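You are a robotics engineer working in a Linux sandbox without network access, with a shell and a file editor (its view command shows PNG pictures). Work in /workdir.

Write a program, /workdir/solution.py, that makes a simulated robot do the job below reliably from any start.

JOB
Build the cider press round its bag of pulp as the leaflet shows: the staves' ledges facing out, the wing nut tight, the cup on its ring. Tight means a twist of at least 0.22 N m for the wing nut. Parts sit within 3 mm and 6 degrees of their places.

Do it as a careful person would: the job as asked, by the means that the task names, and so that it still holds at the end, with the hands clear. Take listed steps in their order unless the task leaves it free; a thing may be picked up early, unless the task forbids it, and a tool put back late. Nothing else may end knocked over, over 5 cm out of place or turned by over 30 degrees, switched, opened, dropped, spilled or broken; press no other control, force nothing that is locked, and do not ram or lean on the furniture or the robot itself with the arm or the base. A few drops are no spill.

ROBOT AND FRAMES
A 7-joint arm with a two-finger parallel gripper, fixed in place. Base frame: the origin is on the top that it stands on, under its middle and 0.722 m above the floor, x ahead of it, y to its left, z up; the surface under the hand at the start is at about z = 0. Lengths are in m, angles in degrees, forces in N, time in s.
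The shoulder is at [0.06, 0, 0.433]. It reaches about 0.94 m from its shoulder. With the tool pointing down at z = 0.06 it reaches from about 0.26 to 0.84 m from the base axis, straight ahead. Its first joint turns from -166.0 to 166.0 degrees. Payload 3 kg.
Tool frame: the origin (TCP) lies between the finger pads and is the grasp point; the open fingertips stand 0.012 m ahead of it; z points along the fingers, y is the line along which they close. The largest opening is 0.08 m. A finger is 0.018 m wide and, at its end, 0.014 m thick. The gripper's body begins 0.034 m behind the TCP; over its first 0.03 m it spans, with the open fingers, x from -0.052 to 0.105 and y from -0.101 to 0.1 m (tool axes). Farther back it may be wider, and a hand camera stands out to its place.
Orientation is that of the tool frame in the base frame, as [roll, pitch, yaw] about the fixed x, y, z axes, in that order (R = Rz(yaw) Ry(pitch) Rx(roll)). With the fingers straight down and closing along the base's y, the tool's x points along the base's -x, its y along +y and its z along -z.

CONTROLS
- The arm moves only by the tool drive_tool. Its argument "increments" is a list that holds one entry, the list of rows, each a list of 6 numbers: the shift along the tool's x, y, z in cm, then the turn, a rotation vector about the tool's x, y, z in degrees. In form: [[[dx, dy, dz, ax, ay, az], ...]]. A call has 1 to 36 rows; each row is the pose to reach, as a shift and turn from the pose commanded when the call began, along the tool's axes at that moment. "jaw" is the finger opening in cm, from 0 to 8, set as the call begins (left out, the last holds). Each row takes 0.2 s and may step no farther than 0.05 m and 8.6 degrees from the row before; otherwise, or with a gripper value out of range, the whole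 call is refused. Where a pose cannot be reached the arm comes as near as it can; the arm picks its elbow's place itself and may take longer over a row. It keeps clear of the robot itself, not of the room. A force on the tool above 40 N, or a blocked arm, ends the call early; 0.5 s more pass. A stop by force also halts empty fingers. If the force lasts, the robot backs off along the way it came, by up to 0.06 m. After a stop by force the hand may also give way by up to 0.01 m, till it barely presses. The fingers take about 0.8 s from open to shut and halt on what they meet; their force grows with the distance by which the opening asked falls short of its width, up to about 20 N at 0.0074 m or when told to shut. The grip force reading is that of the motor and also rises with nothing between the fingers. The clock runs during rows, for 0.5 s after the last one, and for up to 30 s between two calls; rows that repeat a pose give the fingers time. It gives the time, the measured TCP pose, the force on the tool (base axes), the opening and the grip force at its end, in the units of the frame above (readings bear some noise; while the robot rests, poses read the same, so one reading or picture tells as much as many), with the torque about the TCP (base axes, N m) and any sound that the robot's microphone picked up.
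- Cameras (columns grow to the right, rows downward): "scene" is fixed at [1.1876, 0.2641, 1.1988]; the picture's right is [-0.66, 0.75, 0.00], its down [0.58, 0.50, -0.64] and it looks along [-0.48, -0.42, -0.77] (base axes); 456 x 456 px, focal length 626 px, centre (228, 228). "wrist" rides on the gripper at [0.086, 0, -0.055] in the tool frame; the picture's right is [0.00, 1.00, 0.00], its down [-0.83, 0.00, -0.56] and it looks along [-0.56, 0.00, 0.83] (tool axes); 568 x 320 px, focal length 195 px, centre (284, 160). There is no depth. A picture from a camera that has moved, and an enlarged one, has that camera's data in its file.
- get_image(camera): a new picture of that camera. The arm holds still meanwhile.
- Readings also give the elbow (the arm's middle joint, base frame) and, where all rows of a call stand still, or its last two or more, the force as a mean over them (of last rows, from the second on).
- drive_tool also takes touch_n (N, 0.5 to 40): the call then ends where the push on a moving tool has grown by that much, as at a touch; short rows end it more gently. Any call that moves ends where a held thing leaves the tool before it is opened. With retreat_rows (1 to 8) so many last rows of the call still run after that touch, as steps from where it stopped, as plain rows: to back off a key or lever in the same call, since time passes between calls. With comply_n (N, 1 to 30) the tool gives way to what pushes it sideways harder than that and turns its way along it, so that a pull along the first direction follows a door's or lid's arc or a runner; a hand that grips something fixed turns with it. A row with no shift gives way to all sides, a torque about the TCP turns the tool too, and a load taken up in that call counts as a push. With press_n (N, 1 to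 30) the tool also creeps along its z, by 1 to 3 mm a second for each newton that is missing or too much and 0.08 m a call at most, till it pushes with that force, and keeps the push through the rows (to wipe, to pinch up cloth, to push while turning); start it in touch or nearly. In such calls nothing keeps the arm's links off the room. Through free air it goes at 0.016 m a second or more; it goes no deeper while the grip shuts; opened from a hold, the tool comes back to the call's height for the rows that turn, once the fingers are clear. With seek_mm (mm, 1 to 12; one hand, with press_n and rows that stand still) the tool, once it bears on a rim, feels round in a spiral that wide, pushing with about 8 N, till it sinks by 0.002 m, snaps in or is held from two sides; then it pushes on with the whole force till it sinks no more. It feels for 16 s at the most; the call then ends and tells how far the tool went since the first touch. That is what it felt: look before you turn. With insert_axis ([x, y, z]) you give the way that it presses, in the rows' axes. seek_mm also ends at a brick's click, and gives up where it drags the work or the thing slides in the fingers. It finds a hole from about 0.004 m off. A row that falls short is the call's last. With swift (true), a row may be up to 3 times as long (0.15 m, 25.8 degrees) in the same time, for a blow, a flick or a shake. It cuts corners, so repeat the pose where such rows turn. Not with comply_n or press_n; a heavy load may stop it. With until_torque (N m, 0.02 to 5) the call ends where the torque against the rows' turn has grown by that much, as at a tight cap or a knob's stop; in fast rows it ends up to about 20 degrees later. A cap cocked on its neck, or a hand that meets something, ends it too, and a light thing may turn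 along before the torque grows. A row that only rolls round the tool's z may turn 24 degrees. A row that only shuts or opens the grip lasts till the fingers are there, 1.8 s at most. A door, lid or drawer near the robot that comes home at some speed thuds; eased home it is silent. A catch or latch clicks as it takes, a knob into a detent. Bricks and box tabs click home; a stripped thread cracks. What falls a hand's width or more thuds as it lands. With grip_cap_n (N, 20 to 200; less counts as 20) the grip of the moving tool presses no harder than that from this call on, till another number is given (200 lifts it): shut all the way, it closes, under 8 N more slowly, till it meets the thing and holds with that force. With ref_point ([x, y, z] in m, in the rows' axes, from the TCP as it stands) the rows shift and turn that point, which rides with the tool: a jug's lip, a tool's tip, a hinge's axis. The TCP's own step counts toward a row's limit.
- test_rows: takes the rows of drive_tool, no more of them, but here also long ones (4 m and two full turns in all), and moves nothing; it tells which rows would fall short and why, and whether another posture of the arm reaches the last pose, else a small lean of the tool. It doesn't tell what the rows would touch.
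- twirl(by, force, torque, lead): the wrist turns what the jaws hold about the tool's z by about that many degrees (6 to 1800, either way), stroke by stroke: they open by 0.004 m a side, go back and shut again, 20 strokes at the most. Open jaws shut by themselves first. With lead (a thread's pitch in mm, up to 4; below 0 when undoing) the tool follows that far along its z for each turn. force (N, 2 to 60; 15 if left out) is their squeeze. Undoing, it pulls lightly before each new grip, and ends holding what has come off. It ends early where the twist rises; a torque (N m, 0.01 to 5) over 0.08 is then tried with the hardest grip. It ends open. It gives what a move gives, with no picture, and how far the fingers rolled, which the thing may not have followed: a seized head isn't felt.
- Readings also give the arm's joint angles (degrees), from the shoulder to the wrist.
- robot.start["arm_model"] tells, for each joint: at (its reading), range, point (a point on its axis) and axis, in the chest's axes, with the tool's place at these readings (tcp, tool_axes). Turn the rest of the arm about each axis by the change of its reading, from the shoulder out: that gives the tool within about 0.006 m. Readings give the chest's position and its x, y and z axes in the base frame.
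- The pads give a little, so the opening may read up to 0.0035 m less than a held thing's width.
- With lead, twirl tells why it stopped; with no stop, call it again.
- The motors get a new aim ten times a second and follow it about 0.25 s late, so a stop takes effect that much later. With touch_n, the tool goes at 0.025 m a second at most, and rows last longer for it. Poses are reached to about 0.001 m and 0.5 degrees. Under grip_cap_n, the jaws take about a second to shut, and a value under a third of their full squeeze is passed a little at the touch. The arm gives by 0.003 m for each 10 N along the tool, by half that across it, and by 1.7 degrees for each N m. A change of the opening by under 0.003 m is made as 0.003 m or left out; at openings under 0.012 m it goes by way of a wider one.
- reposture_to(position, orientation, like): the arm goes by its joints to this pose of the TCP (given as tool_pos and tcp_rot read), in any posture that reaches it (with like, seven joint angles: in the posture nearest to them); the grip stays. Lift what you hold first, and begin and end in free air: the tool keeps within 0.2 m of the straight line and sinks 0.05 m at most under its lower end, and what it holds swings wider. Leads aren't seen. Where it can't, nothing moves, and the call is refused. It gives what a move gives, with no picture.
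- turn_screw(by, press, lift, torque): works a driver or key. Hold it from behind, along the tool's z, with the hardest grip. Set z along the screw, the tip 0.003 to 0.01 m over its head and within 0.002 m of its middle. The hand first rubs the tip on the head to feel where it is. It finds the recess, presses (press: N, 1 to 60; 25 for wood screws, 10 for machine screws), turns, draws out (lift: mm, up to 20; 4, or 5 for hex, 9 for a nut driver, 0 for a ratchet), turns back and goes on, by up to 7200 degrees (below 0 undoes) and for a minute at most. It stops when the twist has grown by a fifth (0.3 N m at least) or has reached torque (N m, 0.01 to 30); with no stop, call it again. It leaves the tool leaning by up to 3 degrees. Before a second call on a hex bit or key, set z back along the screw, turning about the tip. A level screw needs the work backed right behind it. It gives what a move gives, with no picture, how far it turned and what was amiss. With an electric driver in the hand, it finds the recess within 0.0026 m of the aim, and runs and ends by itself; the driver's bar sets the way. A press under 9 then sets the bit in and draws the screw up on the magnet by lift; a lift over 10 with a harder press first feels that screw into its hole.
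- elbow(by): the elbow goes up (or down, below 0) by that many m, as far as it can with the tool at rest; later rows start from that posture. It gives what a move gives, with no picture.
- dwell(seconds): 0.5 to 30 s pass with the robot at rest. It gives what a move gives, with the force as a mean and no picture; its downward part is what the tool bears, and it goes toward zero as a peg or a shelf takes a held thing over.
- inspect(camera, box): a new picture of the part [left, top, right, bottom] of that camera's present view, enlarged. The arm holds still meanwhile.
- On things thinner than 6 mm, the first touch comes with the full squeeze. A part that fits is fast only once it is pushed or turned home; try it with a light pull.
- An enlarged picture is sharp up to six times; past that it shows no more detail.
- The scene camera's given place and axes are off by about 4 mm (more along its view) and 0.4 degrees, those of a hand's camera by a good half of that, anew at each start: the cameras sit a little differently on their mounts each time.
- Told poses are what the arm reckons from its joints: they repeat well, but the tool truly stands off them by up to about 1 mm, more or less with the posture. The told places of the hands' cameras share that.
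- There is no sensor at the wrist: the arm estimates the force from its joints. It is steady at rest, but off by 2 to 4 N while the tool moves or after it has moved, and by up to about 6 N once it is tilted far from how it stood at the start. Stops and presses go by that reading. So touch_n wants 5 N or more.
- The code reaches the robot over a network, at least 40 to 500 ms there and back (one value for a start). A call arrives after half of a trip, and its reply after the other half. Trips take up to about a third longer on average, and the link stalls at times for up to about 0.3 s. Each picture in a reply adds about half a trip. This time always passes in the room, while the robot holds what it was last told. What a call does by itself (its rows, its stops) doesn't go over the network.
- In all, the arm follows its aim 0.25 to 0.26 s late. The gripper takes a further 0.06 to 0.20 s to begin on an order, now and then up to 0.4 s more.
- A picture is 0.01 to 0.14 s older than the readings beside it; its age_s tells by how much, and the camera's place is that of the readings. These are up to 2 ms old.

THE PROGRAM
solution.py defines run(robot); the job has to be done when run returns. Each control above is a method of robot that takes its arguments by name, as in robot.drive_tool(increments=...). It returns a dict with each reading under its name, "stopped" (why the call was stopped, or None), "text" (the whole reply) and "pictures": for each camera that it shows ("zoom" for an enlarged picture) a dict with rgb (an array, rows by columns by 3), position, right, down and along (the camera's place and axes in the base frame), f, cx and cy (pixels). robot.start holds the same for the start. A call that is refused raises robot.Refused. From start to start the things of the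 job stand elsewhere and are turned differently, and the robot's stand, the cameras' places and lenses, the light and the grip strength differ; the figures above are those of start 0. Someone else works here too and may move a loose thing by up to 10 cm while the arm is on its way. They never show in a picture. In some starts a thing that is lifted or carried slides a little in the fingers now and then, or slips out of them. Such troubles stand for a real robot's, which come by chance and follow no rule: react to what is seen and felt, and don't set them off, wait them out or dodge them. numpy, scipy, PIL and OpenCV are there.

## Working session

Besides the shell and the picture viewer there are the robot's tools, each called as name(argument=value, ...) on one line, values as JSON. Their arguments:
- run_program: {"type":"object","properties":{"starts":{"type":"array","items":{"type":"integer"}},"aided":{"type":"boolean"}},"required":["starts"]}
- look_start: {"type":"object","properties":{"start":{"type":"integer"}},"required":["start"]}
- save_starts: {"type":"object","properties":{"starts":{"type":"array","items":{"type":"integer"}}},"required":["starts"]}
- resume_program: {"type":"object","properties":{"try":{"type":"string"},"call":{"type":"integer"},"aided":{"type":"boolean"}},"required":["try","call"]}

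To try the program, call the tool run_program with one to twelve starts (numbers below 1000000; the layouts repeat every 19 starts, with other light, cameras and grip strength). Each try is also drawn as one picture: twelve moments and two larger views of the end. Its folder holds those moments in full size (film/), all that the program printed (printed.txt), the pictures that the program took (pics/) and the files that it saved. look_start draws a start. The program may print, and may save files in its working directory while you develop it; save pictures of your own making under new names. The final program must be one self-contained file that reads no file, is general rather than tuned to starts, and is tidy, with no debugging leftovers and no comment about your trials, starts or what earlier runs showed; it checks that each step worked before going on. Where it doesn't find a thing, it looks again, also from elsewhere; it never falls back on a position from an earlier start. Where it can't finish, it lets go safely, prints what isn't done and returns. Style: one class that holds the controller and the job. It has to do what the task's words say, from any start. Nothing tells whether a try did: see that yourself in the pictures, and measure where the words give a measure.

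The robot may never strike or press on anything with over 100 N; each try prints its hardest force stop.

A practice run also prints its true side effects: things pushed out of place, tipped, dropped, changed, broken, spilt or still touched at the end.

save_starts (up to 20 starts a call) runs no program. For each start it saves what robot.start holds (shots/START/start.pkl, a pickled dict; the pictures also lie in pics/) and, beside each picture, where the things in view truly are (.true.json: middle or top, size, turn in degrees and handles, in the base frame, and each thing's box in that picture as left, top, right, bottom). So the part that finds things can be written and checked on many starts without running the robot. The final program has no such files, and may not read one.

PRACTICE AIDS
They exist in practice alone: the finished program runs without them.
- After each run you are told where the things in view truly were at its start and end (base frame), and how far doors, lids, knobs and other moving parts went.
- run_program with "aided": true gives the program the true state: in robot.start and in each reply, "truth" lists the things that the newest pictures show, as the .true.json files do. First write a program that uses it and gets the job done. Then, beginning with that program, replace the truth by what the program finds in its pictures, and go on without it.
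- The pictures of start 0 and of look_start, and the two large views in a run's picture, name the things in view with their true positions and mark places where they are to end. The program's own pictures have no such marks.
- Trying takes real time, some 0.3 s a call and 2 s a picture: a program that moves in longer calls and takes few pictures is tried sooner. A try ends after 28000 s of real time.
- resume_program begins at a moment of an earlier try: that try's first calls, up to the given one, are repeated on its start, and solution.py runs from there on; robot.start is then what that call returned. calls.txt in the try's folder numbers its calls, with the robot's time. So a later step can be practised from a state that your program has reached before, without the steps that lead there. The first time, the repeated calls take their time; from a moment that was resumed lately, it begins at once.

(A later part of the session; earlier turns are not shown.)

run_program(starts=[19,20,21,22,23,24,25,26,27,28,29,30], aided=true)

```text
start 19: the program ran to its end; ended at 728 s after 466 calls; force stops 2, the hardest at 40 N; side effects: none; picture: runs/019_start19/film.png
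truly, at the start (base frame, m): press stand middle [0.391, -0.297, 0.12], turned 179.0 degrees; stave middle [0.863, -0.202, 0.062], turned -141.0 degrees; stave middle [0.489, -0.188, 0.062], turned 172.0 degrees; stave middle [0.526, -0.436, 0.062], turned 2.0 degrees; stave middle [0.622, -0.452, 0.062], turned -120.0 degrees; stave middle [0.596, -0.068, 0.007], turned 180.0 degrees; stave middle [0.751, -0.128, 0.053], turned -167.0 degrees; stave middle [0.709, -0.386, 0.062], turned 76.0 degrees; stave middle [0.537, -0.07, 0.007], turned -28.0 degrees; hoop middle [0.816, -0.361, 0.017], turned 86.0 degrees; half plate middle [0.2, -0.204, 0.023], turned 179.0 degrees; half plate middle [0.118, -0.203, 0.023], turned 179.0 degrees; packing block middle [-0.005, -0.281, 0.019], turned -7.0 degrees; packing block middle [0.142, -0.363, 0.019], turned 113.0 degrees; iron disc middle [0.03, -0.181, 0.015], turned 179.0 degrees; enamel cup middle [0.327, -0.141, 0.027], turned -73.0 degrees
truly, at the end (base frame, m): press stand middle [0.391, -0.297, 0.12], turned 179.0 degrees; stave middle [0.357, -0.297, 0.128], turned -91.0 degrees; stave middle [0.493, -0.204, 0.055], turned 174.0 degrees; stave middle [0.374, -0.34, 0.128], turned -46.0 degrees; stave middle [0.479, -0.299, 0.128], turned 89.0 degrees; stave middle [0.461, -0.256, 0.128], turned 134.0 degrees; stave middle [0.419, -0.237, 0.128], turned 179.0 degrees; stave middle [0.417, -0.358, 0.128], turned -1.0 degrees; stave middle [0.46, -0.341, 0.128], turned 45.0 degrees; hoop middle [0.816, -0.361, 0.017], turned 86.0 degrees; half plate middle [0.2, -0.204, 0.023], turned 179.0 degrees; half plate middle [0.118, -0.203, 0.023], turned 179.0 degrees; packing block middle [-0.005, -0.281,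 0.019], turned -7.0 degrees; packing block middle [0.142, -0.363, 0.019], turned 113.0 degrees; iron disc middle [0.03, -0.181, 0.015], turned 179.0 degrees; enamel cup middle [0.327, -0.141, 0.027], turned -73.0 degrees
Setback: the stave slid in the fingers.
Setback: the stave slipped out of the fingers.
Stopped: there is no way to bring a stave to its place.
Not done: stave not in its place, hoop not in its place, half plate not in its place, half plate not in its place, block not in its place, block not in its place, disc not in its place, wing nut not in its place, cup not in its place, wing nut not tight.

start 20: the program ran to its end; ended at 877 s after 543 calls; force stops 0; side effects: none; picture: runs/019_start20/film.png
truly, at the start (base frame, m): press stand middle [0.292, 0.252, 0.12], turned -91.0 degrees; stave middle [0.151, 0.363, 0.062], turned -87.0 degrees; stave middle [0.275, 0.6, 0.062], turned -80.0 degrees; stave middle [0.409, 0.333, 0.062], turned -107.0 degrees; stave middle [0.134, 0.279, 0.062], turned 82.0 degrees; stave middle [0.154, 0.672, 0.062], turned -146.0 degrees; stave middle [0.282, 0.681, 0.062], turned -180.0 degrees; stave middle [0.06, 0.488, 0.007], turned 106.0 degrees; stave middle [0.217, 0.669, 0.062], turned -57.0 degrees; hoop middle [0.419, 0.589, 0.017], turned 19.0 degrees; half plate middle [0.198, 0.062, 0.023], turned -91.0 degrees; half plate middle [0.197, -0.02, 0.023], turned -91.0 degrees; packing block middle [0.277, -0.011, 0.019], turned -90.0 degrees; packing block middle [0.323, 0.096, 0.019], turned 6.0 degrees; iron disc middle [0.048, 0.274, 0.006], turned -62.0 degrees; enamel cup middle [0.264, -0.153, 0.027], turned -35.0 degrees
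truly, at the end (base frame, m): press stand middle [0.292, 0.252, 0.12], turned -91.0 degrees; stave middle [0.232, 0.281, 0.128], turned -91.0 degrees; stave middle [0.335, 0.321, 0.128], turned 134.0 degrees; stave middle [0.293, 0.339, 0.128], turned 179.0 degrees; stave middle [0.25, 0.322, 0.128], turned -136.0 degrees; stave middle [0.352, 0.279, 0.128], turned 89.0 degrees; hoop middle [0.292, 0.277, 0.166], turned -90.0 degrees; half plate middle [0.198, 0.062, 0.023], turned -91.0 degrees; half plate middle [0.197, -0.02, 0.023], turned -91.0 degrees; iron disc middle [0.048, 0.274, 0.006], turned -62.0 degrees; enamel cup middle [0.264, -0.153, 0.027], turned -35.0 degrees
Setback: the stave slipped out of the fingers.
Setback: a part was not where it had been.
Setback: a hoop does not sit as it should.
Stopped: a hoop is not to be found.
Not done: hoop not in its place, half plate not in its place, half plate not in its place, block not in its place, block not in its place, disc not in its place, wing nut not in its place, cup not in its place, wing nut not tight.

start 21: the program ran to its end; ended at 958 s after 770 calls; force stops 0; side effects: none; picture: runs/019_start21/film.png
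truly, at the start (base frame, m): press stand middle [0.152, 0.377, 0.118], turned 159.0 degrees; stave middle [0.137, 0.699, 0.062], turned -136.0 degrees; stave middle [0.331, 0.771, 0.062], turned 49.0 degrees; stave middle [0.268, 0.782, 0.062], turned 2.0 degrees; stave middle [0.201, 0.775, 0.062], turned 0.0 degrees; stave middle [0.201, 0.648, 0.062], turned -74.0 degrees; stave middle [0.39, 0.529, 0.062], turned -136.0 degrees; stave middle [0.391, 0.426, 0.062], turned 139.0 degrees; stave middle [0.375, 0.473, 0.062], turned 90.0 degrees; hoop middle [0.348, 0.647, 0.017], turned -90.0 degrees; half plate middle [0.188, 0.206, 0.023], turned -102.0 degrees; half plate middle [0.195, 0.082, 0.023], turned -90.0 degrees; packing block middle [0.355, 0.353, 0.019], turned 77.0 degrees; packing block middle [0.392, 0.156, 0.019], turned 70.0 degrees; iron disc middle [0.294, -0.092, 0.015], turned 28.0 degrees; enamel cup middle [0.307, 0.184, 0.027], turned -108.0 degrees
truly, at the end (base frame, m): press stand middle [0.151, 0.378, 0.118], turned 160.0 degrees; stave middle [0.198, 0.425, 0.127], turned 160.0 degrees; stave middle [0.12, 0.389, 0.125], turned -110.0 degrees; stave middle [0.156, 0.311, 0.126], turned -20.0 degrees; stave middle [0.233, 0.347, 0.128], turned 70.0 degrees; stave middle [0.122, 0.343, 0.125], turned -65.0 degrees; stave middle [0.202, 0.313, 0.127], turned 25.0 degrees; stave middle [0.152, 0.423, 0.125], turned -156.0 degrees; stave middle [0.231, 0.393, 0.128], turned 115.0 degrees; hoop middle [0.174, 0.368, 0.165], turned -20.0 degrees; half plate middle [0.145, 0.379, 0.167], turned 161.0 degrees; half plate middle [0.202, 0.358, 0.168], turned -21.0 degrees; packing block middle [0.164, 0.35, 0.191], turned 157.0 degrees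; packing block middle [0.181, 0.386, 0.192], turned 159.0 degrees; iron disc middle [0.171, 0.369, 0.229], turned -37.0 degrees; enamel cup middle [0.307, 0.185, 0.027], turned -108.0 degrees
Setback: the disc would not go home.
Setback: the disc would not go home.
Setback: the disc slid in the fingers.
Setback: the disc would not go home.
Stopped: there is nowhere to put the disc down.
Setback: there is nowhere to put the disc down.
Setback: there is nowhere to put the disc down.
Not done: disc not in its place, wing nut not in its place, cup not in its place, wing nut not tight.

start 22: the program ran to its end; ended at 1505 s after 1020 calls; force stops 0; side effects: none; picture: runs/019_start22/film.png
truly, at the start (base frame, m): press stand middle [0.376, 0.208, 0.117], turned 145.0 degrees; stave middle [0.712, 0.418, 0.062], turned -50.0 degrees; stave middle [0.637, 0.179, 0.062], turned 83.0 degrees; stave middle [0.585, 0.059, 0.062], turned 49.0 degrees; stave middle [0.64, 0.039, 0.062], turned 38.0 degrees; stave middle [0.841, 0.412, 0.062], turned -3.0 degrees; stave middle [0.807, 0.457, 0.062], turned -65.0 degrees; stave middle [0.585, 0.486, 0.016], turned -147.0 degrees; stave middle [0.563, 0.14, 0.062], turned 16.0 degrees; hoop middle [0.812, 0.228, 0.017], turned -62.0 degrees; half plate middle [0.329, 0.033, 0.023], turned -135.0 degrees; half plate middle [0.517, -0.018, 0.023], turned 55.0 degrees; packing block middle [0.383, -0.043, 0.019], turned -135.0 degrees; packing block middle [0.394, -0.158, 0.019], turned 47.0 degrees; iron disc middle [0.191, -0.194, 0.015], turned 61.0 degrees; enamel cup middle [0.262, -0.065, 0.027], turned 177.0 degrees
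truly, at the end (base frame, m): press stand middle [0.375, 0.21, 0.117], turned 144.0 degrees; stave middle [0.349, 0.23, 0.122], turned -126.0 degrees; stave middle [0.362, 0.145, 0.125], turned -35.0 degrees; stave middle [0.338, 0.184, 0.124], turned -80.0 degrees; stave middle [0.433, 0.244, 0.125], turned 144.0 degrees; stave middle [0.457, 0.205, 0.126], turned 99.0 degrees; stave middle [0.446, 0.16, 0.127], turned 54.0 degrees; stave middle [0.387, 0.254, 0.123], turned -171.0 degrees; stave middle [0.407, 0.135, 0.127], turned 9.0 degrees; hoop middle [0.395, 0.197, 0.163], turned 145.0 degrees; half plate middle [0.42, 0.179, 0.168], turned -36.0 degrees; half plate middle [0.371, 0.213, 0.165], turned 145.0 degrees; packing block middle [0.384, 0.18, 0.19], turned -37.0 degrees; packing block middle [0.405, 0.213, 0.19], turned -35.0 degrees; iron disc middle [0.394, 0.197, 0.206], turned 18.0 degrees; enamel cup middle [0.305, 0.259, 0.038], turned -40.0 degrees
Setback: the stave slipped out of the fingers.
Setback: the stave slid in the fingers.
Setback: a disc does not sit as it should.
Setback: the cup slipped out of the fingers.
Setback: the cup slid in the fingers.
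Setback: the cup would not go home.
The press is built and its wing nut is tight.

start 23: the program ran to its end; ended at 1193 s after 854 calls; force stops 1, the hardest at 40 N; side effects: none; picture: runs/019_start23/film.png
truly, at the start (base frame, m): press stand middle [0.472, 0.158, 0.12], turned 104.0 degrees; stave middle [0.732, 0.325, 0.062], turned -96.0 degrees; stave middle [0.73, 0.502, 0.062], turned -27.0 degrees; stave middle [0.642, 0.244, 0.062], turned -120.0 degrees; stave middle [0.664, 0.07, 0.062], turned 81.0 degrees; stave middle [0.572, 0.484, 0.007], turned 19.0 degrees; stave middle [0.769, 0.376, 0.062], turned 121.0 degrees; stave middle [0.691, 0.491, 0.062], turned -21.0 degrees; stave middle [0.677, 0.336, 0.062], turned -130.0 degrees; hoop middle [0.815, 0.196, 0.017], turned 172.0 degrees; half plate middle [0.324, 0.028, 0.023], turned -134.0 degrees; half plate middle [0.267, -0.03, 0.023], turned -134.0 degrees; packing block middle [0.376, -0.236, 0.019], turned 42.0 degrees; packing block middle [0.47, -0.108, 0.019], turned -128.0 degrees; iron disc middle [0.171, -0.192, 0.015], turned 50.0 degrees; enamel cup middle [0.264, -0.123, 0.027], turned -134.0 degrees
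truly, at the end (base frame, m): press stand middle [0.471, 0.156, 0.12], turned 105.0 degrees; stave middle [0.494, 0.07, 0.128], turned 15.0 degrees; stave middle [0.464, 0.187, 0.128], turned -165.0 degrees; stave middle [0.427, 0.159, 0.128], turned -121.0 degrees; stave middle [0.509, 0.181, 0.128], turned 150.0 degrees; stave middle [0.53, 0.098, 0.128], turned 60.0 degrees; stave middle [0.537, 0.144, 0.128], turned 105.0 degrees; hoop middle [0.48, 0.127, 0.166], turned 104.0 degrees; half plate middle [0.471, 0.157, 0.169], turned 105.0 degrees; half plate middle [0.486, 0.101, 0.169], turned -77.0 degrees; packing block middle [0.496, 0.134, 0.193], turned -75.0 degrees; packing block middle [0.46, 0.125, 0.193], turned 104.0 degrees; iron disc middle [0.479, 0.129, 0.209], turned 167.0 degrees; enamel cup middle [0.264, -0.123, 0.027], turned -134.0 degrees; wing nut middle [0.478, 0.129, 0.235], turned 147.0 degrees
Setback: a part was not where it had been.
Setback: a wing nut does not sit as it should.
Setback: the hand did not get where it was to go: stopped in row 2: the force on the tool passed its limit at 40 N (the readings are from after the stop); the commanded pose is now the measured one.
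Setback: the wing nut slipped out of the fingers.
Stopped: a wing nut is not to be found.
Not done: wing nut not in its place, cup not in its place, wing nut not tight.

start 24: the program ran to its end; ended at 1894 s after 1076 calls; force stops 0; side effects: none; picture: runs/019_start24/film.png
truly, at the start (base frame, m): press stand middle [0.393, -0.304, 0.12], turned 180.0 degrees; stave middle [0.862, -0.275, 0.062], turned -173.0 degrees; stave middle [0.84, -0.225, 0.062], turned -105.0 degrees; stave middle [0.498, -0.068, 0.007], turned -13.0 degrees; stave middle [0.55, -0.268, 0.062], turned 109.0 degrees; stave middle [0.74, -0.163, 0.062], turned -74.0 degrees; stave middle [0.841, -0.313, 0.062], turned 47.0 degrees; stave middle [0.569, -0.094, 0.011], turned -44.0 degrees; stave middle [0.397, -0.166, 0.062], turned -17.0 degrees; hoop middle [0.643, -0.407, 0.017], turned 166.0 degrees; half plate middle [0.268, -0.134, 0.023], turned -180.0 degrees; half plate middle [0.144, -0.248, 0.023], turned 102.0 degrees; packing block middle [0.065, -0.343, 0.019], turned -89.0 degrees; packing block middle [0.126, -0.425, 0.019], turned 177.0 degrees; iron disc middle [-0.065, -0.236, 0.015], turned -169.0 degrees; enamel cup middle [0.011, -0.242, 0.027], turned 7.0 degrees
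truly, at the end (base frame, m): press stand middle [0.393, -0.304, 0.12], turned 180.0 degrees; stave middle [0.463, -0.348, 0.128], turned 45.0 degrees; stave middle [0.361, -0.304, 0.128], turned -91.0 degrees; stave middle [0.378, -0.347, 0.128], turned -45.0 degrees; stave middle [0.481, -0.305, 0.128], turned 90.0 degrees; stave middle [0.42, -0.365, 0.128], turned 0.0 degrees; stave middle [0.464, -0.262, 0.128], turned 135.0 degrees; stave middle [0.421, -0.244, 0.128], turned 179.0 degrees; stave middle [0.378, -0.262, 0.128], turned -136.0 degrees; hoop middle [0.422, -0.304, 0.166], turned 179.0 degrees; half plate middle [0.392, -0.305, 0.169], turned 179.0 degrees; half plate middle [0.452, -0.305, 0.169], turned 0.0 degrees; packing block middle [0.421, -0.324, 0.193], turned 0.0 degrees; packing block middle [0.421, -0.287, 0.193], turned -180.0 degrees; iron disc middle [0.421, -0.304, 0.209], turned -132.0 degrees; enamel cup middle [0.302, -0.303, 0.045], turned -42.0 degrees
Setback: the stave slipped out of the fingers.
Setback: the stave would not go home.
Setback: the stave would not go home.
Setback: a part was not where it had been.
Setback: the stave slipped out of the fingers.
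Setback: the hoop slid in the fingers.
Setback: the block slipped out of the fingers.
Setback: a part was not where it had been.
Setback: a cup does not sit as it should.
The press is built and its wing nut is tight.

start 25: the program ran to its end; ended at 992 s after 731 calls; force stops 0; side effects: none; picture: runs/019_start25/film.png
truly, at the start (base frame, m): press stand middle [0.3, 0.395, 0.12], turned -91.0 degrees; stave middle [0.302, 0.827, 0.062], turned -75.0 degrees; stave middle [0.147, 0.577, 0.062], turned -9.0 degrees; stave middle [0.143, 0.413, 0.062], turned -104.0 degrees; stave middle [0.181, 0.556, 0.062], turned 90.0 degrees; stave middle [0.075, 0.525, 0.016], turned -55.0 degrees; stave middle [0.303, 0.713, 0.062], turned -108.0 degrees; stave middle [0.4, 0.555, 0.062], turned -39.0 degrees; stave middle [0.175, 0.499, 0.062], turned 7.0 degrees; hoop middle [0.45, 0.708, 0.017], turned -117.0 degrees; half plate middle [0.14, 0.255, 0.023], turned -107.0 degrees; half plate middle [0.207, 0.122, 0.023], turned -91.0 degrees; packing block middle [0.392, 0.153, 0.019], turned -91.0 degrees; packing block middle [0.328, 0.134, 0.019], turned 129.0 degrees; iron disc middle [0.186, 0.033, 0.015], turned -91.0 degrees; enamel cup middle [0.145, 0.33, 0.027], turned -177.0 degrees
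truly, at the end (base frame, m): press stand middle [0.3, 0.395, 0.12], turned -91.0 degrees; stave middle [0.257, 0.465, 0.128], turned -136.0 degrees; stave middle [0.239, 0.423, 0.128], turned -91.0 degrees; stave middle [0.343, 0.465, 0.128], turned 134.0 degrees; stave middle [0.3, 0.483, 0.128], turned 180.0 degrees; stave middle [0.075, 0.525, 0.016], turned -55.0 degrees; stave middle [0.299, 0.362, 0.128], turned 0.0 degrees; stave middle [0.36, 0.421, 0.128], turned 90.0 degrees; stave middle [0.342, 0.379, 0.128], turned 44.0 degrees; hoop middle [0.45, 0.708, 0.017], turned -117.0 degrees; half plate middle [0.14, 0.255, 0.023], turned -107.0 degrees; half plate middle [0.207, 0.122, 0.023], turned -91.0 degrees; packing block middle [0.392, 0.153, 0.019], turned -91.0 degrees; packing block middle [0.328, 0.134, 0.019], turned 129.0 degrees; iron disc middle [0.186, 0.033, 0.015], turned -91.0 degrees; enamel cup middle [0.145, 0.33, 0.027], turned -177.0 degrees
Setback: the stave slipped out of the fingers.
Setback: the stave slid in the fingers.
Setback: a part was not where it had been.
Setback: a part was not where it had been.
Setback: a part was not where it had been.
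Setback: a part was not where it had been.
Setback: a part was not where it had been.
Setback: a part was not where it had been.
Setback: a part was not where it had been.
Setback: a part was not where it had been.
Setback: a part was not where it had been.
Setback: a part was not where it had been.
Setback: a part was not where it had been.
Setback: a part was not where it had been.
Setback: a part was not where it had been.
Setback: a part was not where it had been.
Setback: a part was not where it had been.
Setback: a part was not where it had been.
Setback: a part was not where it had been.
Setback: a part was not where it had been.
Setback: a part was not where it had been.
Setback: a part was not where it had been.
Setback: a part was not where it had been.
Setback: a part was not where it had been.
Setback: a part was not where it had been.
Setback: a part was not where it had been.
Stopped: no stave could be brought to its place.
Not done: stave not in its place, hoop not in its place, half plate not in its place, half plate not in its place, block not in its place, block not in its place, disc not in its place, wing nut not in its place, cup not in its place, wing nut not tight.

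start 26: the program ran to its end; ended at 1327 s after 897 calls; force stops 0; side effects: none; picture: runs/019_start26/film.png
truly, at the start (base frame, m): press stand middle [0.349, 0.124, 0.119], turned -153.0 degrees; stave middle [0.744, 0.32, 0.062], turned -99.0 degrees; stave middle [0.509, 0.303, 0.062], turned 143.0 degrees; stave middle [0.49, 0.04, 0.062], turned 36.0 degrees; stave middle [0.537, 0.458, 0.007], turned -149.0 degrees; stave middle [0.698, 0.364, 0.062], turned -131.0 degrees; stave middle [0.529, 0.014, 0.062], turned -32.0 degrees; stave middle [0.673, 0.257, 0.062], turned -56.0 degrees; stave middle [0.523, 0.075, 0.062], turned 97.0 degrees; hoop middle [0.76, 0.129, 0.017], turned 5.0 degrees; half plate middle [0.24, -0.058, 0.023], turned -135.0 degrees; half plate middle [0.182, -0.115, 0.023], turned -135.0 degrees; packing block middle [0.417, -0.101, 0.019], turned 3.0 degrees; packing block middle [0.331, -0.222, 0.019], turned -30.0 degrees; iron disc middle [0.105, -0.164, 0.015], turned -135.0 degrees; enamel cup middle [0.156, -0.25, 0.027], turned -34.0 degrees
truly, at the end (base frame, m): press stand middle [0.351, 0.125, 0.119], turned -153.0 degrees; stave middle [0.322, 0.11, 0.126], turned -63.0 degrees; stave middle [0.347, 0.191, 0.125], turned -153.0 degrees; stave middle [0.393, 0.196, 0.125], turned 162.0 degrees; stave middle [0.317, 0.156, 0.125], turned -107.0 degrees; stave middle [0.403, 0.084, 0.127], turned 27.0 degrees; stave middle [0.432, 0.12, 0.127], turned 72.0 degrees; stave middle [0.429, 0.166, 0.126], turned 117.0 degrees; stave middle [0.357, 0.08, 0.127], turned -18.0 degrees; hoop middle [0.374, 0.139, 0.164], turned -152.0 degrees; half plate middle [0.348, 0.126, 0.167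], turned -153.0 degrees; half plate middle [0.402, 0.153, 0.167], turned 27.0 degrees; packing block middle [0.384, 0.122, 0.192], turned 27.0 degrees; packing block middle [0.368, 0.158, 0.191], turned -152.0 degrees; iron disc middle [0.374, 0.14, 0.207], turned 2.0 degrees; enamel cup middle [0.273, 0.083, 0.044], turned 143.0 degrees
Setback: the stave slid in the fingers.
The press is built and its wing nut is tight.

start 27: the program ran to its end; ended at 828 s after 584 calls; force stops 0; side effects: none; picture: runs/019_start27/film.png
truly, at the start (base frame, m): press stand middle [0.299, 0.347, 0.12], turned -90.0 degrees; stave middle [0.136, 0.78, 0.062], turned -128.0 degrees; stave middle [0.141, 0.672, 0.062], turned -163.0 degrees; stave middle [0.204, 0.812, 0.062], turned 122.0 degrees; stave middle [0.33, 0.568, 0.062], turned -164.0 degrees; stave middle [0.418, 0.543, 0.062], turned 41.0 degrees; stave middle [0.073, 0.464, 0.016], turned -26.0 degrees; stave middle [0.455, 0.426, 0.062], turned -40.0 degrees; stave middle [0.459, 0.619, 0.062], turned -8.0 degrees; hoop middle [0.351, 0.743, 0.017], turned 79.0 degrees; half plate middle [0.12, 0.294, 0.021], turned 89.0 degrees; half plate middle [0.209, 0.074, 0.023], turned -90.0 degrees; packing block middle [0.152, 0.377, 0.019], turned -110.0 degrees; packing block middle [0.389, 0.098, 0.019], turned -105.0 degrees; iron disc middle [0.266, -0.004, 0.015], turned 12.0 degrees; enamel cup middle [0.251, -0.104, 0.027], turned -12.0 degrees
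truly, at the end (base frame, m): press stand middle [0.299, 0.347, 0.12], turned -90.0 degrees; stave middle [0.299, 0.314, 0.128], turned 0.0 degrees; stave middle [0.299, 0.435, 0.128], turned 180.0 degrees; stave middle [0.342, 0.418, 0.128], turned 135.0 degrees; stave middle [0.342, 0.332, 0.128], turned 44.0 degrees; stave middle [0.239, 0.375, 0.128], turned -91.0 degrees; stave middle [0.257, 0.332, 0.128], turned -45.0 degrees; stave middle [0.257, 0.418, 0.128], turned -135.0 degrees; stave middle [0.36, 0.375, 0.128], turned 90.0 degrees; hoop middle [0.3, 0.375, 0.166], turned -91.0 degrees; half plate middle [-0.022, 0.634, 0.014], turned 105.0 degrees; half plate middle [0.3, 0.345, 0.169], turned -91.0 degrees; packing block middle [0.152, 0.377, 0.019], turned -110.0 degrees; packing block middle [0.389, 0.098, 0.019], turned -105.0 degrees; iron disc middle [0.266, -0.004, 0.015], turned 12.0 degrees; enamel cup middle [0.251, -0.104, 0.027], turned -12.0 degrees
Setback: the stave slid in the fingers.
Setback: the half plate slipped out of the fingers.
Setback: a part was not where it had been.
Setback: the fingers did not close on a half plate as they should.
Setback: a part was not where it had been.
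Setback: the fingers did not close on a half plate as they should.
Stopped: there is no way to bring a half plate to its place.
Not done: half plate not in its place, block not in its place, block not in its place, disc not in its place, wing nut not in its place, cup not in its place, wing nut not tight.

start 28: the program ran to its end; ended at 2009 s after 1229 calls; force stops 0; side effects: none; picture: runs/019_start28/film.png
truly, at the start (base frame, m): press stand middle [0.375, -0.047, 0.12], turned -134.0 degrees; stave middle [0.356, 0.263, 0.016], turned -50.0 degrees; stave middle [0.415, 0.136, 0.062], turned 51.0 degrees; stave middle [0.742, 0.371, 0.007], turned -66.0 degrees; stave middle [0.532, 0.008, 0.062], turned -51.0 degrees; stave middle [0.597, 0.376, 0.062], turned -38.0 degrees; stave middle [0.464, 0.266, 0.062], turned -121.0 degrees; stave middle [0.483, 0.4, 0.007], turned 3.0 degrees; stave middle [0.373, 0.17, 0.062], turned 100.0 degrees; hoop middle [0.697, 0.121, 0.017], turned 22.0 degrees; half plate middle [0.31, 0.129, 0.023], turned 14.0 degrees; half plate middle [0.121, -0.183, 0.023], turned -134.0 degrees; packing block middle [0.381, -0.227, 0.019], turned -136.0 degrees; packing block middle [0.206, -0.009, 0.019], turned 105.0 degrees; iron disc middle [0.037, -0.364, 0.015], turned 141.0 degrees; enamel cup middle [0.092, -0.314, 0.027], turned -56.0 degrees
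truly, at the end (base frame, m): press stand middle [0.377, -0.046, 0.12], turned -134.0 degrees; stave middle [0.394, 0.035, 0.128], turned -179.0 degrees; stave middle [0.438, 0.018, 0.128], turned 137.0 degrees; stave middle [0.336, -0.027, 0.128], turned -89.0 degrees; stave middle [0.44, -0.068, 0.128], turned 46.0 degrees; stave middle [0.397, -0.086, 0.128], turned 2.0 degrees; stave middle [0.354, -0.069, 0.128], turned -44.0 degrees; stave middle [0.456, -0.024, 0.128], turned 92.0 degrees; stave middle [0.352, 0.016, 0.128], turned -134.0 degrees; hoop middle [0.396, -0.026, 0.166], turned 46.0 degrees; half plate middle [0.376, -0.047, 0.169], turned -134.0 degrees; half plate middle [0.418, -0.004, 0.169], turned 46.0 degrees; packing block middle [0.412, -0.04, 0.193], turned 45.0 degrees; packing block middle [0.385, -0.012, 0.193], turned 46.0 degrees; iron disc middle [0.396, -0.025, 0.209], turned -77.0 degrees; enamel cup middle [0.314, -0.109, 0.045], turned -46.0 degrees
Setback: the stave slipped out of the fingers.
Setback: a part was not where it had been.
Setback: a part was not where it had been.
Setback: a part was not where it had been.
Setback: a part was not where it had been.
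Setback: a part was not where it had been.
Setback: a part was not where it had been.
Setback: a part was not where it had been.
Setback: a part was not where it had been.
Setback: the stave slipped out of the fingers.
Setback: the hoop slipped out of the fingers.
Setback: a part was not where it had been.
Setback: the block slid in the fingers.
The press is built and its wing nut is tight.

start 29: the program ran to its end; ended at 1959 s after 1232 calls; force stops 0; side effects: none; picture: runs/019_start29/film.png
truly, at the start (base frame, m): press stand middle [0.301, 0.333, 0.12], turned -89.0 degrees; stave middle [0.07, 0.777, 0.007], turned 74.0 degrees; stave middle [0.251, 0.684, 0.062], turned 19.0 degrees; stave middle [0.448, 0.606, 0.062], turned -80.0 degrees; stave middle [0.212, 0.507, 0.062], turned -5.0 degrees; stave middle [0.205, 0.79, 0.062], turned 61.0 degrees; stave middle [0.169, 0.435, 0.062], turned -49.0 degrees; stave middle [0.081, 0.346, 0.007], turned 119.0 degrees; stave middle [0.159, 0.236, 0.062], turned 163.0 degrees; hoop middle [0.357, 0.626, 0.017], turned -89.0 degrees; half plate middle [0.213, 0.14, 0.023], turned -89.0 degrees; half plate middle [0.214, 0.058, 0.023], turned -89.0 degrees; packing block middle [0.424, 0.267, 0.019], turned -102.0 degrees; packing block middle [0.145, 0.327, 0.019], turned 25.0 degrees; iron disc middle [0.195, -0.031, 0.015], turned -89.0 degrees; enamel cup middle [0.372, 0.068, 0.027], turned 93.0 degrees
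truly, at the end (base frame, m): press stand middle [0.3, 0.333, 0.12], turned -89.0 degrees; stave middle [0.258, 0.317, 0.128], turned -44.0 degrees; stave middle [0.299, 0.421, 0.128], turned -178.0 degrees; stave middle [0.36, 0.362, 0.128], turned 91.0 degrees; stave middle [0.24, 0.359, 0.128], turned -89.0 degrees; stave middle [0.301, 0.3, 0.128], turned 1.0 degrees; stave middle [0.342, 0.404, 0.128], turned 136.0 degrees; stave middle [0.257, 0.402, 0.128], turned -134.0 degrees; stave middle [0.343, 0.318, 0.128], turned 46.0 degrees; hoop middle [0.3, 0.359, 0.166], turned 92.0 degrees; half plate middle [0.3, 0.33, 0.169], turned -90.0 degrees; half plate middle [0.299, 0.391, 0.169], turned 91.0 degrees; packing block middle [0.281, 0.36, 0.193], turned 91.0 degrees; packing block middle [0.319, 0.358, 0.193], turned -89.0 degrees; iron disc middle [0.299, 0.359, 0.209], turned -36.0 degrees; enamel cup middle [0.301, 0.242, 0.045], turned 121.0 degrees
Setback: the hand did not get where it was to go: None.
Setback: the stave slipped out of the fingers.
Setback: the stave slipped out of the fingers.
Setback: the stave slid in the fingers.
Setback: the stave slipped out of the fingers.
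Setback: a hoop does not sit as it should.
Setback: the half plate slid in the fingers.
Setback: the half plate slipped out of the fingers.
Setback: a cup does not sit as it should.
The press is built and its wing nut is tight.

start 30: the program ran to its end; ended at 1867 s after 1006 calls; force stops 0; side effects: none; picture: runs/019_start30/film.png
truly, at the start (base frame, m): press stand middle [0.504, 0.085, 0.12], turned -136.0 degrees; stave middle [0.572, 0.367, 0.062], turned -58.0 degrees; stave middle [0.617, 0.327, 0.062], turned -130.0 degrees; stave middle [0.684, 0.235, 0.062], turned -38.0 degrees; stave middle [0.713, 0.304, 0.062], turned 49.0 degrees; stave middle [0.851, 0.309, 0.062], turned -169.0 degrees; stave middle [0.458, 0.242, 0.062], turned 29.0 degrees; stave middle [0.554, 0.453, 0.007], turned -152.0 degrees; stave middle [0.757, 0.451, 0.062], turned -22.0 degrees; hoop middle [0.775, 0.159, 0.017], turned 53.0 degrees; half plate middle [0.304, 0.017, 0.023], turned -136.0 degrees; packing block middle [0.645, 0.039, 0.019], turned 56.0 degrees; packing block middle [0.279, -0.29, 0.019], turned -152.0 degrees; iron disc middle [0.139, -0.175, 0.015], turned 57.0 degrees; enamel cup middle [0.298, 0.133, 0.024], turned 101.0 degrees
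truly, at the end (base frame, m): press stand middle [0.504, 0.085, 0.12], turned -135.0 degrees; stave middle [0.523, 0.044, 0.128], turned 0.0 degrees; stave middle [0.481, 0.147, 0.128], turned -135.0 degrees; stave middle [0.566, 0.147, 0.128], turned 135.0 degrees; stave middle [0.566, 0.062, 0.128], turned 45.0 degrees; stave middle [0.584, 0.104, 0.128], turned 89.0 degrees; stave middle [0.523, 0.165, 0.128], turned -180.0 degrees; stave middle [0.463, 0.104, 0.128], turned -89.0 degrees; stave middle [0.481, 0.062, 0.128], turned -45.0 degrees; hoop middle [0.525, 0.106, 0.166], turned -135.0 degrees; half plate middle [0.502, 0.083, 0.169], turned -135.0 degrees; half plate middle [0.545, 0.126, 0.169], turned 45.0 degrees; packing block middle [0.51, 0.118, 0.193], turned 45.0 degrees; packing block middle [0.537, 0.09, 0.193], turned 43.0 degrees; iron disc middle [0.523, 0.105, 0.209], turned 118.0 degrees; enamel cup middle [0.44, 0.021, 0.045], turned 34.0 degrees
Setback: the stave would not go home.
Setback: the stave would not go home.
Setback: a part was not where it had been.
Setback: the stave slipped out of the fingers.
Setback: the stave slipped out of the fingers.
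The press is built and its wing nut is tight.
```

```bash
cd /workdir
for s in 19 20; do echo "=== $s"; grep -v -E "view|stand moved|swing off|refused" runs/019_start$s/log.txt | tail -26 | cut -c1-200; done
```

```text
=== 19
  feel stopped in row 9: TOUCH short [-1.1   1.21  3.29] force [-1.6  2.4 -0.4]
    likeness [0.8, 0.55]
  confirm stave [466.2 -43.    0. ][   0.     0.  -179.9] moved [0.001, 0.22] support 0.8 38.96
== 660 stave seat [466.2 -43.    0. ][   0.     0.  -179.9] grip [ 7.  0. 90.][180.   0.   0.] [ -6.  27.   0. 151.  -0.   2.  -6.] [-29.  19.  -3. 141.   3.  20. 102.] 1.0 cpu 95
    round stave [ 0.63 -0.03  0.  ] [0.0009, 0.78] 0.47 58.2
    likeness [0.63, 0.37]
  confirm stave [464.2 -42.5   0. ][  0.    0.  179.7] moved [0.0021, 0.41] support 0.63 48.85
    likeness [0.75, 0.57]
  confirm stave [466.1 -42.8   0. ][   0.     0.  -179.8] moved [0.0019, 0.48] support 0.75 97.01
  feel None short [0.52 0.25 0.1 ] force [-0.9  1.3 -0.3]
  gripped 0.032 0.0318 38.1 [-0.9  1.4 -0.3]
  held stave change [-1.25  0.38 -0.66  4.65 -6.13 -4.19] support [0.88] 45.21 0.032
  drop seat caution 1.0 room 0.0013 [-29.  19.  -2. 141.   3.  20. 102.]
  held stave change [ 0.75 -0.14  0.29 -6.31  7.88  6.84] support [0.74] 43.6 0.032
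  held stave change [-0.39 -0.05 -0.21  2.72  1.65  0.87] support [0.82] 44.49 0.032
  line up [1.33 1.55 0.16] [ 0.37 -0.33 -0.32]
  held stave change [ 0.13 -0.01  0.08  0.38  1.76 -0.45] support [0.84] 43.63 0.032
  line up [-0.097   0.0125  0.0985] [ 0.06 -0.02  0.12]
  feel stopped in row 26: TOUCH short [-0.34  0.39  4.51] force [0.  1.4 0.7]
  seated? [-0.43  0.25  0.51]
  in seat [-42.1 -42.9  66.3][   0.2    0.2 -135.2] [0.0008, 0.36] [0.76, 0.5] 42.32
## state 7 time 696.9 cpu 96
Stopped: there is no way to bring a stave to its place.
Not done: stave not in its place, hoop not in its place, half plate not in its place, half plate not in its place, block not in its place, block not in its place, disc not in its place, wing nut not i
## state 8 time 696.9 cpu 208
  truth  [['f plate', 118, -203, 23, 179.0], ['f plate', 200, -204, 23, 179.0], ['g block', -5, -281, 19, -7.0], ['g block', 142, -363, 19, 113.0], ['hoop', 816, -361, 17, 86.0], ['mel cup', 327, -141
=== 20
== 710 hoop seat [433.6 534.    9. ][ 0.   0.  18.6] grip [-83.   0.  17.][180. -20.   0.] [  82.   54.  -20.  118.   -7.   -2. -120.] [ 62.  18.  -2. 137. -13.  44. -18.] 1.0 cpu 66
  confirm hoop [432.4 533.8   9. ][ 0.   0.  17.5] moved [0.0013, 1.18] support 0.66 103.09
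  confirm hoop [432.6 532.9   9. ][ 0.   0.  20.5] moved [0.0009, 3.02] support 0.66 141.79
  feel None short [0.47 0.46 0.6 ] force [0.6 0.2 0.1]
  gripped 0.0138 0.014 20.4 [0.8 0.  0.3]
  held hoop change [ 0.29 -0.03  1.19 -4.82 31.66  3.28] support [0.76] 90.0 0.0138
  drop seat caution 1.0 room 0.0062 [ 76.  17. -16. 139.  -6.  41. -24.]
  held hoop change [ 1.37 -0.48  2.24 -0.   22.17  3.57] support [0.73] 90.0 0.0138
  held hoop change [ 0.73 -0.08  0.98  5.49 11.68 -1.83] support [0.72] 90.0 0.0138
  line up [0.5  0.89 0.29] [-0.74  0.14 -0.13]
  held hoop change [ 0.26 -0.23  0.33 -1.92  3.96  4.33] support [0.72] 91.8 0.0138
  line up [-0.24  0.37  0.36] [-0.42 -0.31 -0.32]
  feel None short [ 0.18 -0.2   0.58] force [1.1 0.7 1.1]
  seated? [ 0.16  0.51 -3.42]
  in seat [ -1.6  -0.3 143.4][ 0.1 -0.6  0.3] None [0.44] 74.28
Setback: a hoop does not sit as it should.
hoop [] []
  search near hoop 4 [] [0.66, 0.67]
hoop [] [[0.12, False], [0.11, False], [0.18, False]]
  search all hoop 19 []
hoop [] [[0.12, False], [0.17, False], [0.14, False]]
  search all hoop 19 []
Stopped: a hoop is not to be found.
Not done: hoop not in its place, half plate not in its place, half plate not in its place, block not in its place, block not in its place, disc not in its place, wing nut not in its place, cup not in 
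## state 9 time 873.4 cpu 74
  truth  [['f plate', 197, -20, 23, -91.0], ['f plate', 198, 62, 23, -91.0], ['g block', 323, 96, 19, 6.0], ['hoop', 292, 277, 166, -90.0], ['ing nut', 395, -25, 22, 74.0], ['mel cup', 264, -153, 27, 
```

```bash
cd /workdir; grep -n -E "^==|Setback|STOP|search" runs/019_start19/log.txt | cut -c1-190 | head -30; echo; echo "=== 21"; grep -v -E "view|swing off|refused|held disc" runs/019_start21/log.txt | sed -n '/== .* disc/,$p' | cut -c1-150 | head -44
```

```text
18:== 90 stave seat [ 862.  -202.8    9. ][  0.    0.  129.3] grip [ 1.5  0.  90. ][180.  20.   0.] [ -9.  76.  -6.  50. -10.  39.  48.] [-110.   29.   43.  151.  -71.    1.    0.] 1.0 cpu 2
34:Setback: the stave slid in the fingers.
57:== 142 stave seat [ 707.8 -386.6    9. ][  0.    0.  -14.4] grip [ 7.  0. 90.][180.   0.   0.] [ -44.   69.   21.   62.  -25.   53. -186.] [ -50.   22.    4.  135.   -4.   23. -132.] 1.0 
96:== 187 stave seat [ 621.5 -453.4    9. ][  0.    0.  148.3] grip [ 1.5  0.  90. ][180.  20.   0.] [-41.  54.   3.  96.   4.  10. -12.] [ -54.   30.   22.  120.  -27.   53. -192.] 1.0 cpu 
145:== 236 stave seat [ 750.3 -128.8    0. ][  0.    0.  103.5] grip [ 1.5  0.  90. ][180.  20.   0.] [ -0.  55. -10.  91. -22.  30.  90.] [ 42.  38. -54. 149.  63.  11.  24.] 1.0 cpu 31
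185:== 293 stave seat [ 525.  -436.4    9. ][  0.    0.  -87.9] grip [11.5  0.  72. ][180.  10.   0.] [ -46.   51.    1.   94.    8.   43. -144.] [ -67.   22.   16.  142.   13.   19. -108.] 
215:== 335 stave seat [ 488.7 -189.     9. ][ 0.  0. 82.] grip [10.  0. 72.][180.  10.   0.] [ -7.  34. -15. 140. -17.   6.  96.] [ -45.   30.    4.  121.   -2.   38. -174.] 1.0 cpu 35
225:  STOP 355.6 stopped in row 5: the held thing left the tool; the commanded pose is now the measured one 0.0 [-0.3  0.9 -0.3]
226:Setback: the stave slipped out of the fingers.
228:  search near stave 4 [['[627.  -33.4   4.3][-119.4   88.2  151.6]', 0.44]] [0.22, 0.28, 0.33, 0.36]
235:== 377 stave stage [ 511.6 -117.5    6.5][-117.6  -90.     0. ] grip [ 9.5  0.  50. ][-180.  -60. -180.] [ 56.  72. -47. 119.  47.  38.  96.] [-1. 57. -6. 97. -1. 86. -6.] 1.0 cpu 40
257:== 414 stave seat [466.5 -63.6   0. ][-0.   0.   0.2] grip [10.  0. 72.][180.  10.   0.] [  -7.   31.   -1.  141.   -3.   18. -186.] [ -45.   30.    4.  121.   -2.   38. -174.] 1.0 cpu 4
286:== 452 stave DRAG [ 595.9 -121.7    6.5][-89.7  90.    0. ] to [595.9 -91.7   6.5][-89.7  90.    0. ] 0.05 [ -9.  47.   3. 115.  -7.  28.   0.] 1.0
294:  STOP 494.8 stopped in row 13: the force on the tool passed its limit at 40 N (the readings are from after the stop); the commanded pose is now the measured one 0.05 [-0.1  1.3  0.6]
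301:  search near stave 4 [['[595.7  -7.5   6.5][89.5 90.   0. ]', 0.67]] [0.33]
309:== 518 stave DRAG [ 595.9 -108.4    6.5][-90.6  90.    0. ] to [595.9 -93.4   6.5][-90.6  90.    0. ] 0.05 [ -8.  47.   3. 116.  -7.  27.   0.] 1.0
318:  STOP 532.4 stopped in row 2: the force on the tool passed its limit at 40 N (the readings are from after the stop); the commanded pose is now the measured one 0.05 [-1.4  1.  -0.8]
324:  search near stave 4 [['[595.6  -7.3   4.7][137.8  88.2  48.3]', 0.7]] [0.81]
332:== 550 stave DRAG [ 596.1 -108.6    6.5][-90.5  90.    0. ] to [596.1 -78.6   6.5][-90.5  90.    0. ] 0.05 [ -8.  47.   3. 116.  -7.  27.   0.] 1.0
346:  search near stave 4 [['[595.5  -1.2   4.4][159.9  88.6  70.8]', 0.67]] [0.29]
354:== 590 stave DRAG [ 596.7 -102.     6.5][-90.9  90.    0. ] to [596.7 -87.    6.5][-90.9  90.    0. ] 0.05 [ -7.  47.   2. 116.  -6.  27.   0.] 1.0
367:== 607 stave DRAG [596.1 -95.6   6.5][-90.8  90.    0. ] to [596.1 -80.6   6.5][-90.8  90.    0. ] 0.05 [ -5.  47.   2. 116.  -5.  27.   0.] 1.0
380:== 623 stave stage [594.9 -84.8   6.5][-91.2  90.    0. ] grip [-9.5  0.  70. ][180. -60.   0.] [ 49.  64. -38. 117.  19.  19.  96.] [-8. 54.  4. 99. -6. 87.  0.] 1.0 cpu 93
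400:== 660 stave seat [466.2 -43.    0. ][   0.     0.  -179.9] grip [ 7.  0. 90.][180.   0.   0.] [ -6.  27.   0. 151.  -0.   2.  -6.] [-29.  19.  -3. 141.   3.  20. 102.] 1.0 cpu 95

=== 21
== 758 disc seat [293.3 -92.3   9. ][ 0.   0.  88.9] grip [ 0.   0.  13.5][180.   0. -40.] [ -4.  41.  -5. 144. 147.   6. -24.] [-23.  52.  86. 152. -
  confirm disc [294.6 -91.9   9. ][ 0.   0.  85.8] moved [0.0014, 3.12] support 0.76 41.52
  confirm disc [294.6 -92.    9. ][ 0.  0. 84.] moved [0.0001, 1.77] support 0.81 82.9
  feel None short [ 0.92  0.28 -0.6 ] force [-0.3  1.3  2.1]
  gripped 0.0556 0.056 33.8 [-0.2 -0.1  1.4]
  drop seat caution 0.6 room 0.0027 [-22.  35.  85. 154. -64.  42. -42.]
  stand moved [-0.6   0.11  0.41 -3.5  -2.49  2.59] support 0.81 165.05
  stand moved [ 0.09 -0.28 -0.07 -0.77  0.16 -0.56] support 0.77 164.99
  line up [ 0.72 -0.1   0.08] [ 0.14 -0.01  0.07]
  stand moved [ 0.05  0.05 -0.06 -0.04 -1.38 -0.79] support 0.8 160.57
  line up [ 0.18 -0.26 -0.06] [0.16 0.07 0.08]
  feel stopped in row 10: TOUCH short [ 1.08  0.15 30.19] force [ 0.2  0.5 -0.9]
  seated? [-0.06  0.02 26.19]
  stand moved [ 0.02 -0.15  0.   -0.31 -0.01  1.79] support 0.8 162.14
  line up [-0.58 -0.18  0.49] [-0.85 -1.32 -0.05]
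  stand moved [-0.01 -0.05 -0.27  0.08 -0.85 -1.7 ] support 0.79 169.46
  line up [-0.19  0.37  0.16] [-0.1  -0.22  0.05]
  feel stopped in row 9: TOUCH short [ 1.5   0.07 31.43] force [ 1.8 -0.3  0. ]
  seated? [-0.1   0.61 27.43]
  stand moved [ 0.21  0.22  0.17 -0.23  0.81  0.81] support 0.8 163.14
  line up [-1.85 -0.4  -0.24] [ 0.04 -0.29 -0.05]
  stand moved [ 0.08 -0.04  0.01 -0.37 -0.91 -1.08] support 0.8 162.63
  line up [ 0.12 -0.53  0.17] [ 0.06 -0.3  -0.05]
  feel stopped in row 11: TOUCH short [ 1.05  0.16 30.28] force [ 2.2  1.2 -0.4]
  seated? [ 0.22  0.12 26.28]
  stand moved [-0.25 -0.24  0.12  0.99  0.2   1.32] support 0.79 160.83
  line up [-0.76  0.33  0.21] [-0.46 -0.74 -0.16]
  stand moved [-0.13 -0.05 -0.08 -0.35  0.54  0.31] support 0.8 161.75
  line up [-0.18 -0.06 -0.5 ] [ 0.08 -0.03 -0.23]
  feel stopped in row 10: TOUCH short [ 1.34  0.33 30.95] force [-1.4  1.1  0.7]
  seated? [-0.66  0.6  26.95]
  stand moved [ 0.07  0.32  0.1   0.28 -0.26 -1.98] support 0.82 160.98
  line up [-0.97 -0.68  0.36] [-0.99 -3.16  0.35]
  stand moved [ 0.4   0.05 -0.18  0.84 -0.9   1.6 ] support 0.86 132.62
  line up [-0.35  0.25 -0.19] [ 0.42 -0.03 -0.1 ]
  feel stopped in row 10: TOUCH short [ 1.31 -0.59 30.48] force [ 1.3 -0.5  1.4]
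  seated? [-0.35 -0.69 26.48]
Setback: the disc would not go home.
  drop seat caution 0.6 room 0.0028 [-26.  51.  84. 153. -71.  50. -42.]
  stand moved [-0.05 -0.11  0.22  0.61  0.26 -0.65] support 0.79 138.09
  stand moved [-0.07  0.07 -0.17  0.24 -0.09 -0.52] support 0.85 120.29
  line up [0.02 0.23 0.43] [0.11 0.14 0.04]
  feel stopped in row 20: TOUCH short [ 2.68  0.06 19.71] force [ 4.6 -2.2 -0.1]
  seated? [ 1.36  0.36 15.71]
```

```bash
cd /workdir; export OMP_NUM_THREADS=1 OPENBLAS_NUM_THREADS=1; grep -n -A14 "== 758 disc" runs/019_start21/log.txt | grep view | tr '\n' ' '; grep -E "^stand" runs/019_start21/log.txt; python3 - <<'EOF'
import pickle,numpy as np
from scipy.spatial.transform import Rotation as R
for k in (1,8,13):
    d=pickle.load(open('/workdir/runs/019_start21/state%02d.pk'%k,'rb')); T=[t for t in d['things'] if t[0]=='stand'][0][1]; print(k,(T[:3,3]*1e3).round(1),R.from_matrix(T[:3,:3]).as_euler('xyz',degrees=True).round(2),((T[:3,3]+T[:3,2]*.22)*1e3).round(1),((T[:3,3]+T[:3,2]*.111+T[:3,0]*.0275)*1e3).round(1))
EOF
```

```text
580-   [view 174] 582-   [view 175] 586-   [view 176] stand [0.71] []
stand [180.  368.    8.2][ -0.6   1.6 159.5] [0.78, 1776.72] [ 0.001   0.0005 -0.0017  0.0056 -0.0021  0.0022]
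1 [178.9 369.    7. ] [ -0.65   1.16 159.38] [173.8 368.3 226.9] [150.6 378.3 117.4]
8 [179.8 369.1   7.5] [ -0.74   1.26 159.33] [174.2 368.2 227.5] [151.2 378.4 117.9]
13 [181.7 368.2   7.5] [ -0.72   1.98 159.46] [173.6 368.3 227.4] [151.9 377.9 117.5]
```

```bash
cd /workdir; export OMP_NUM_THREADS=1 OPENBLAS_NUM_THREADS=1; python3 dev/t_views.py 019_start21 2 1.3 178 179 180 181
```

```text
(no output)
```

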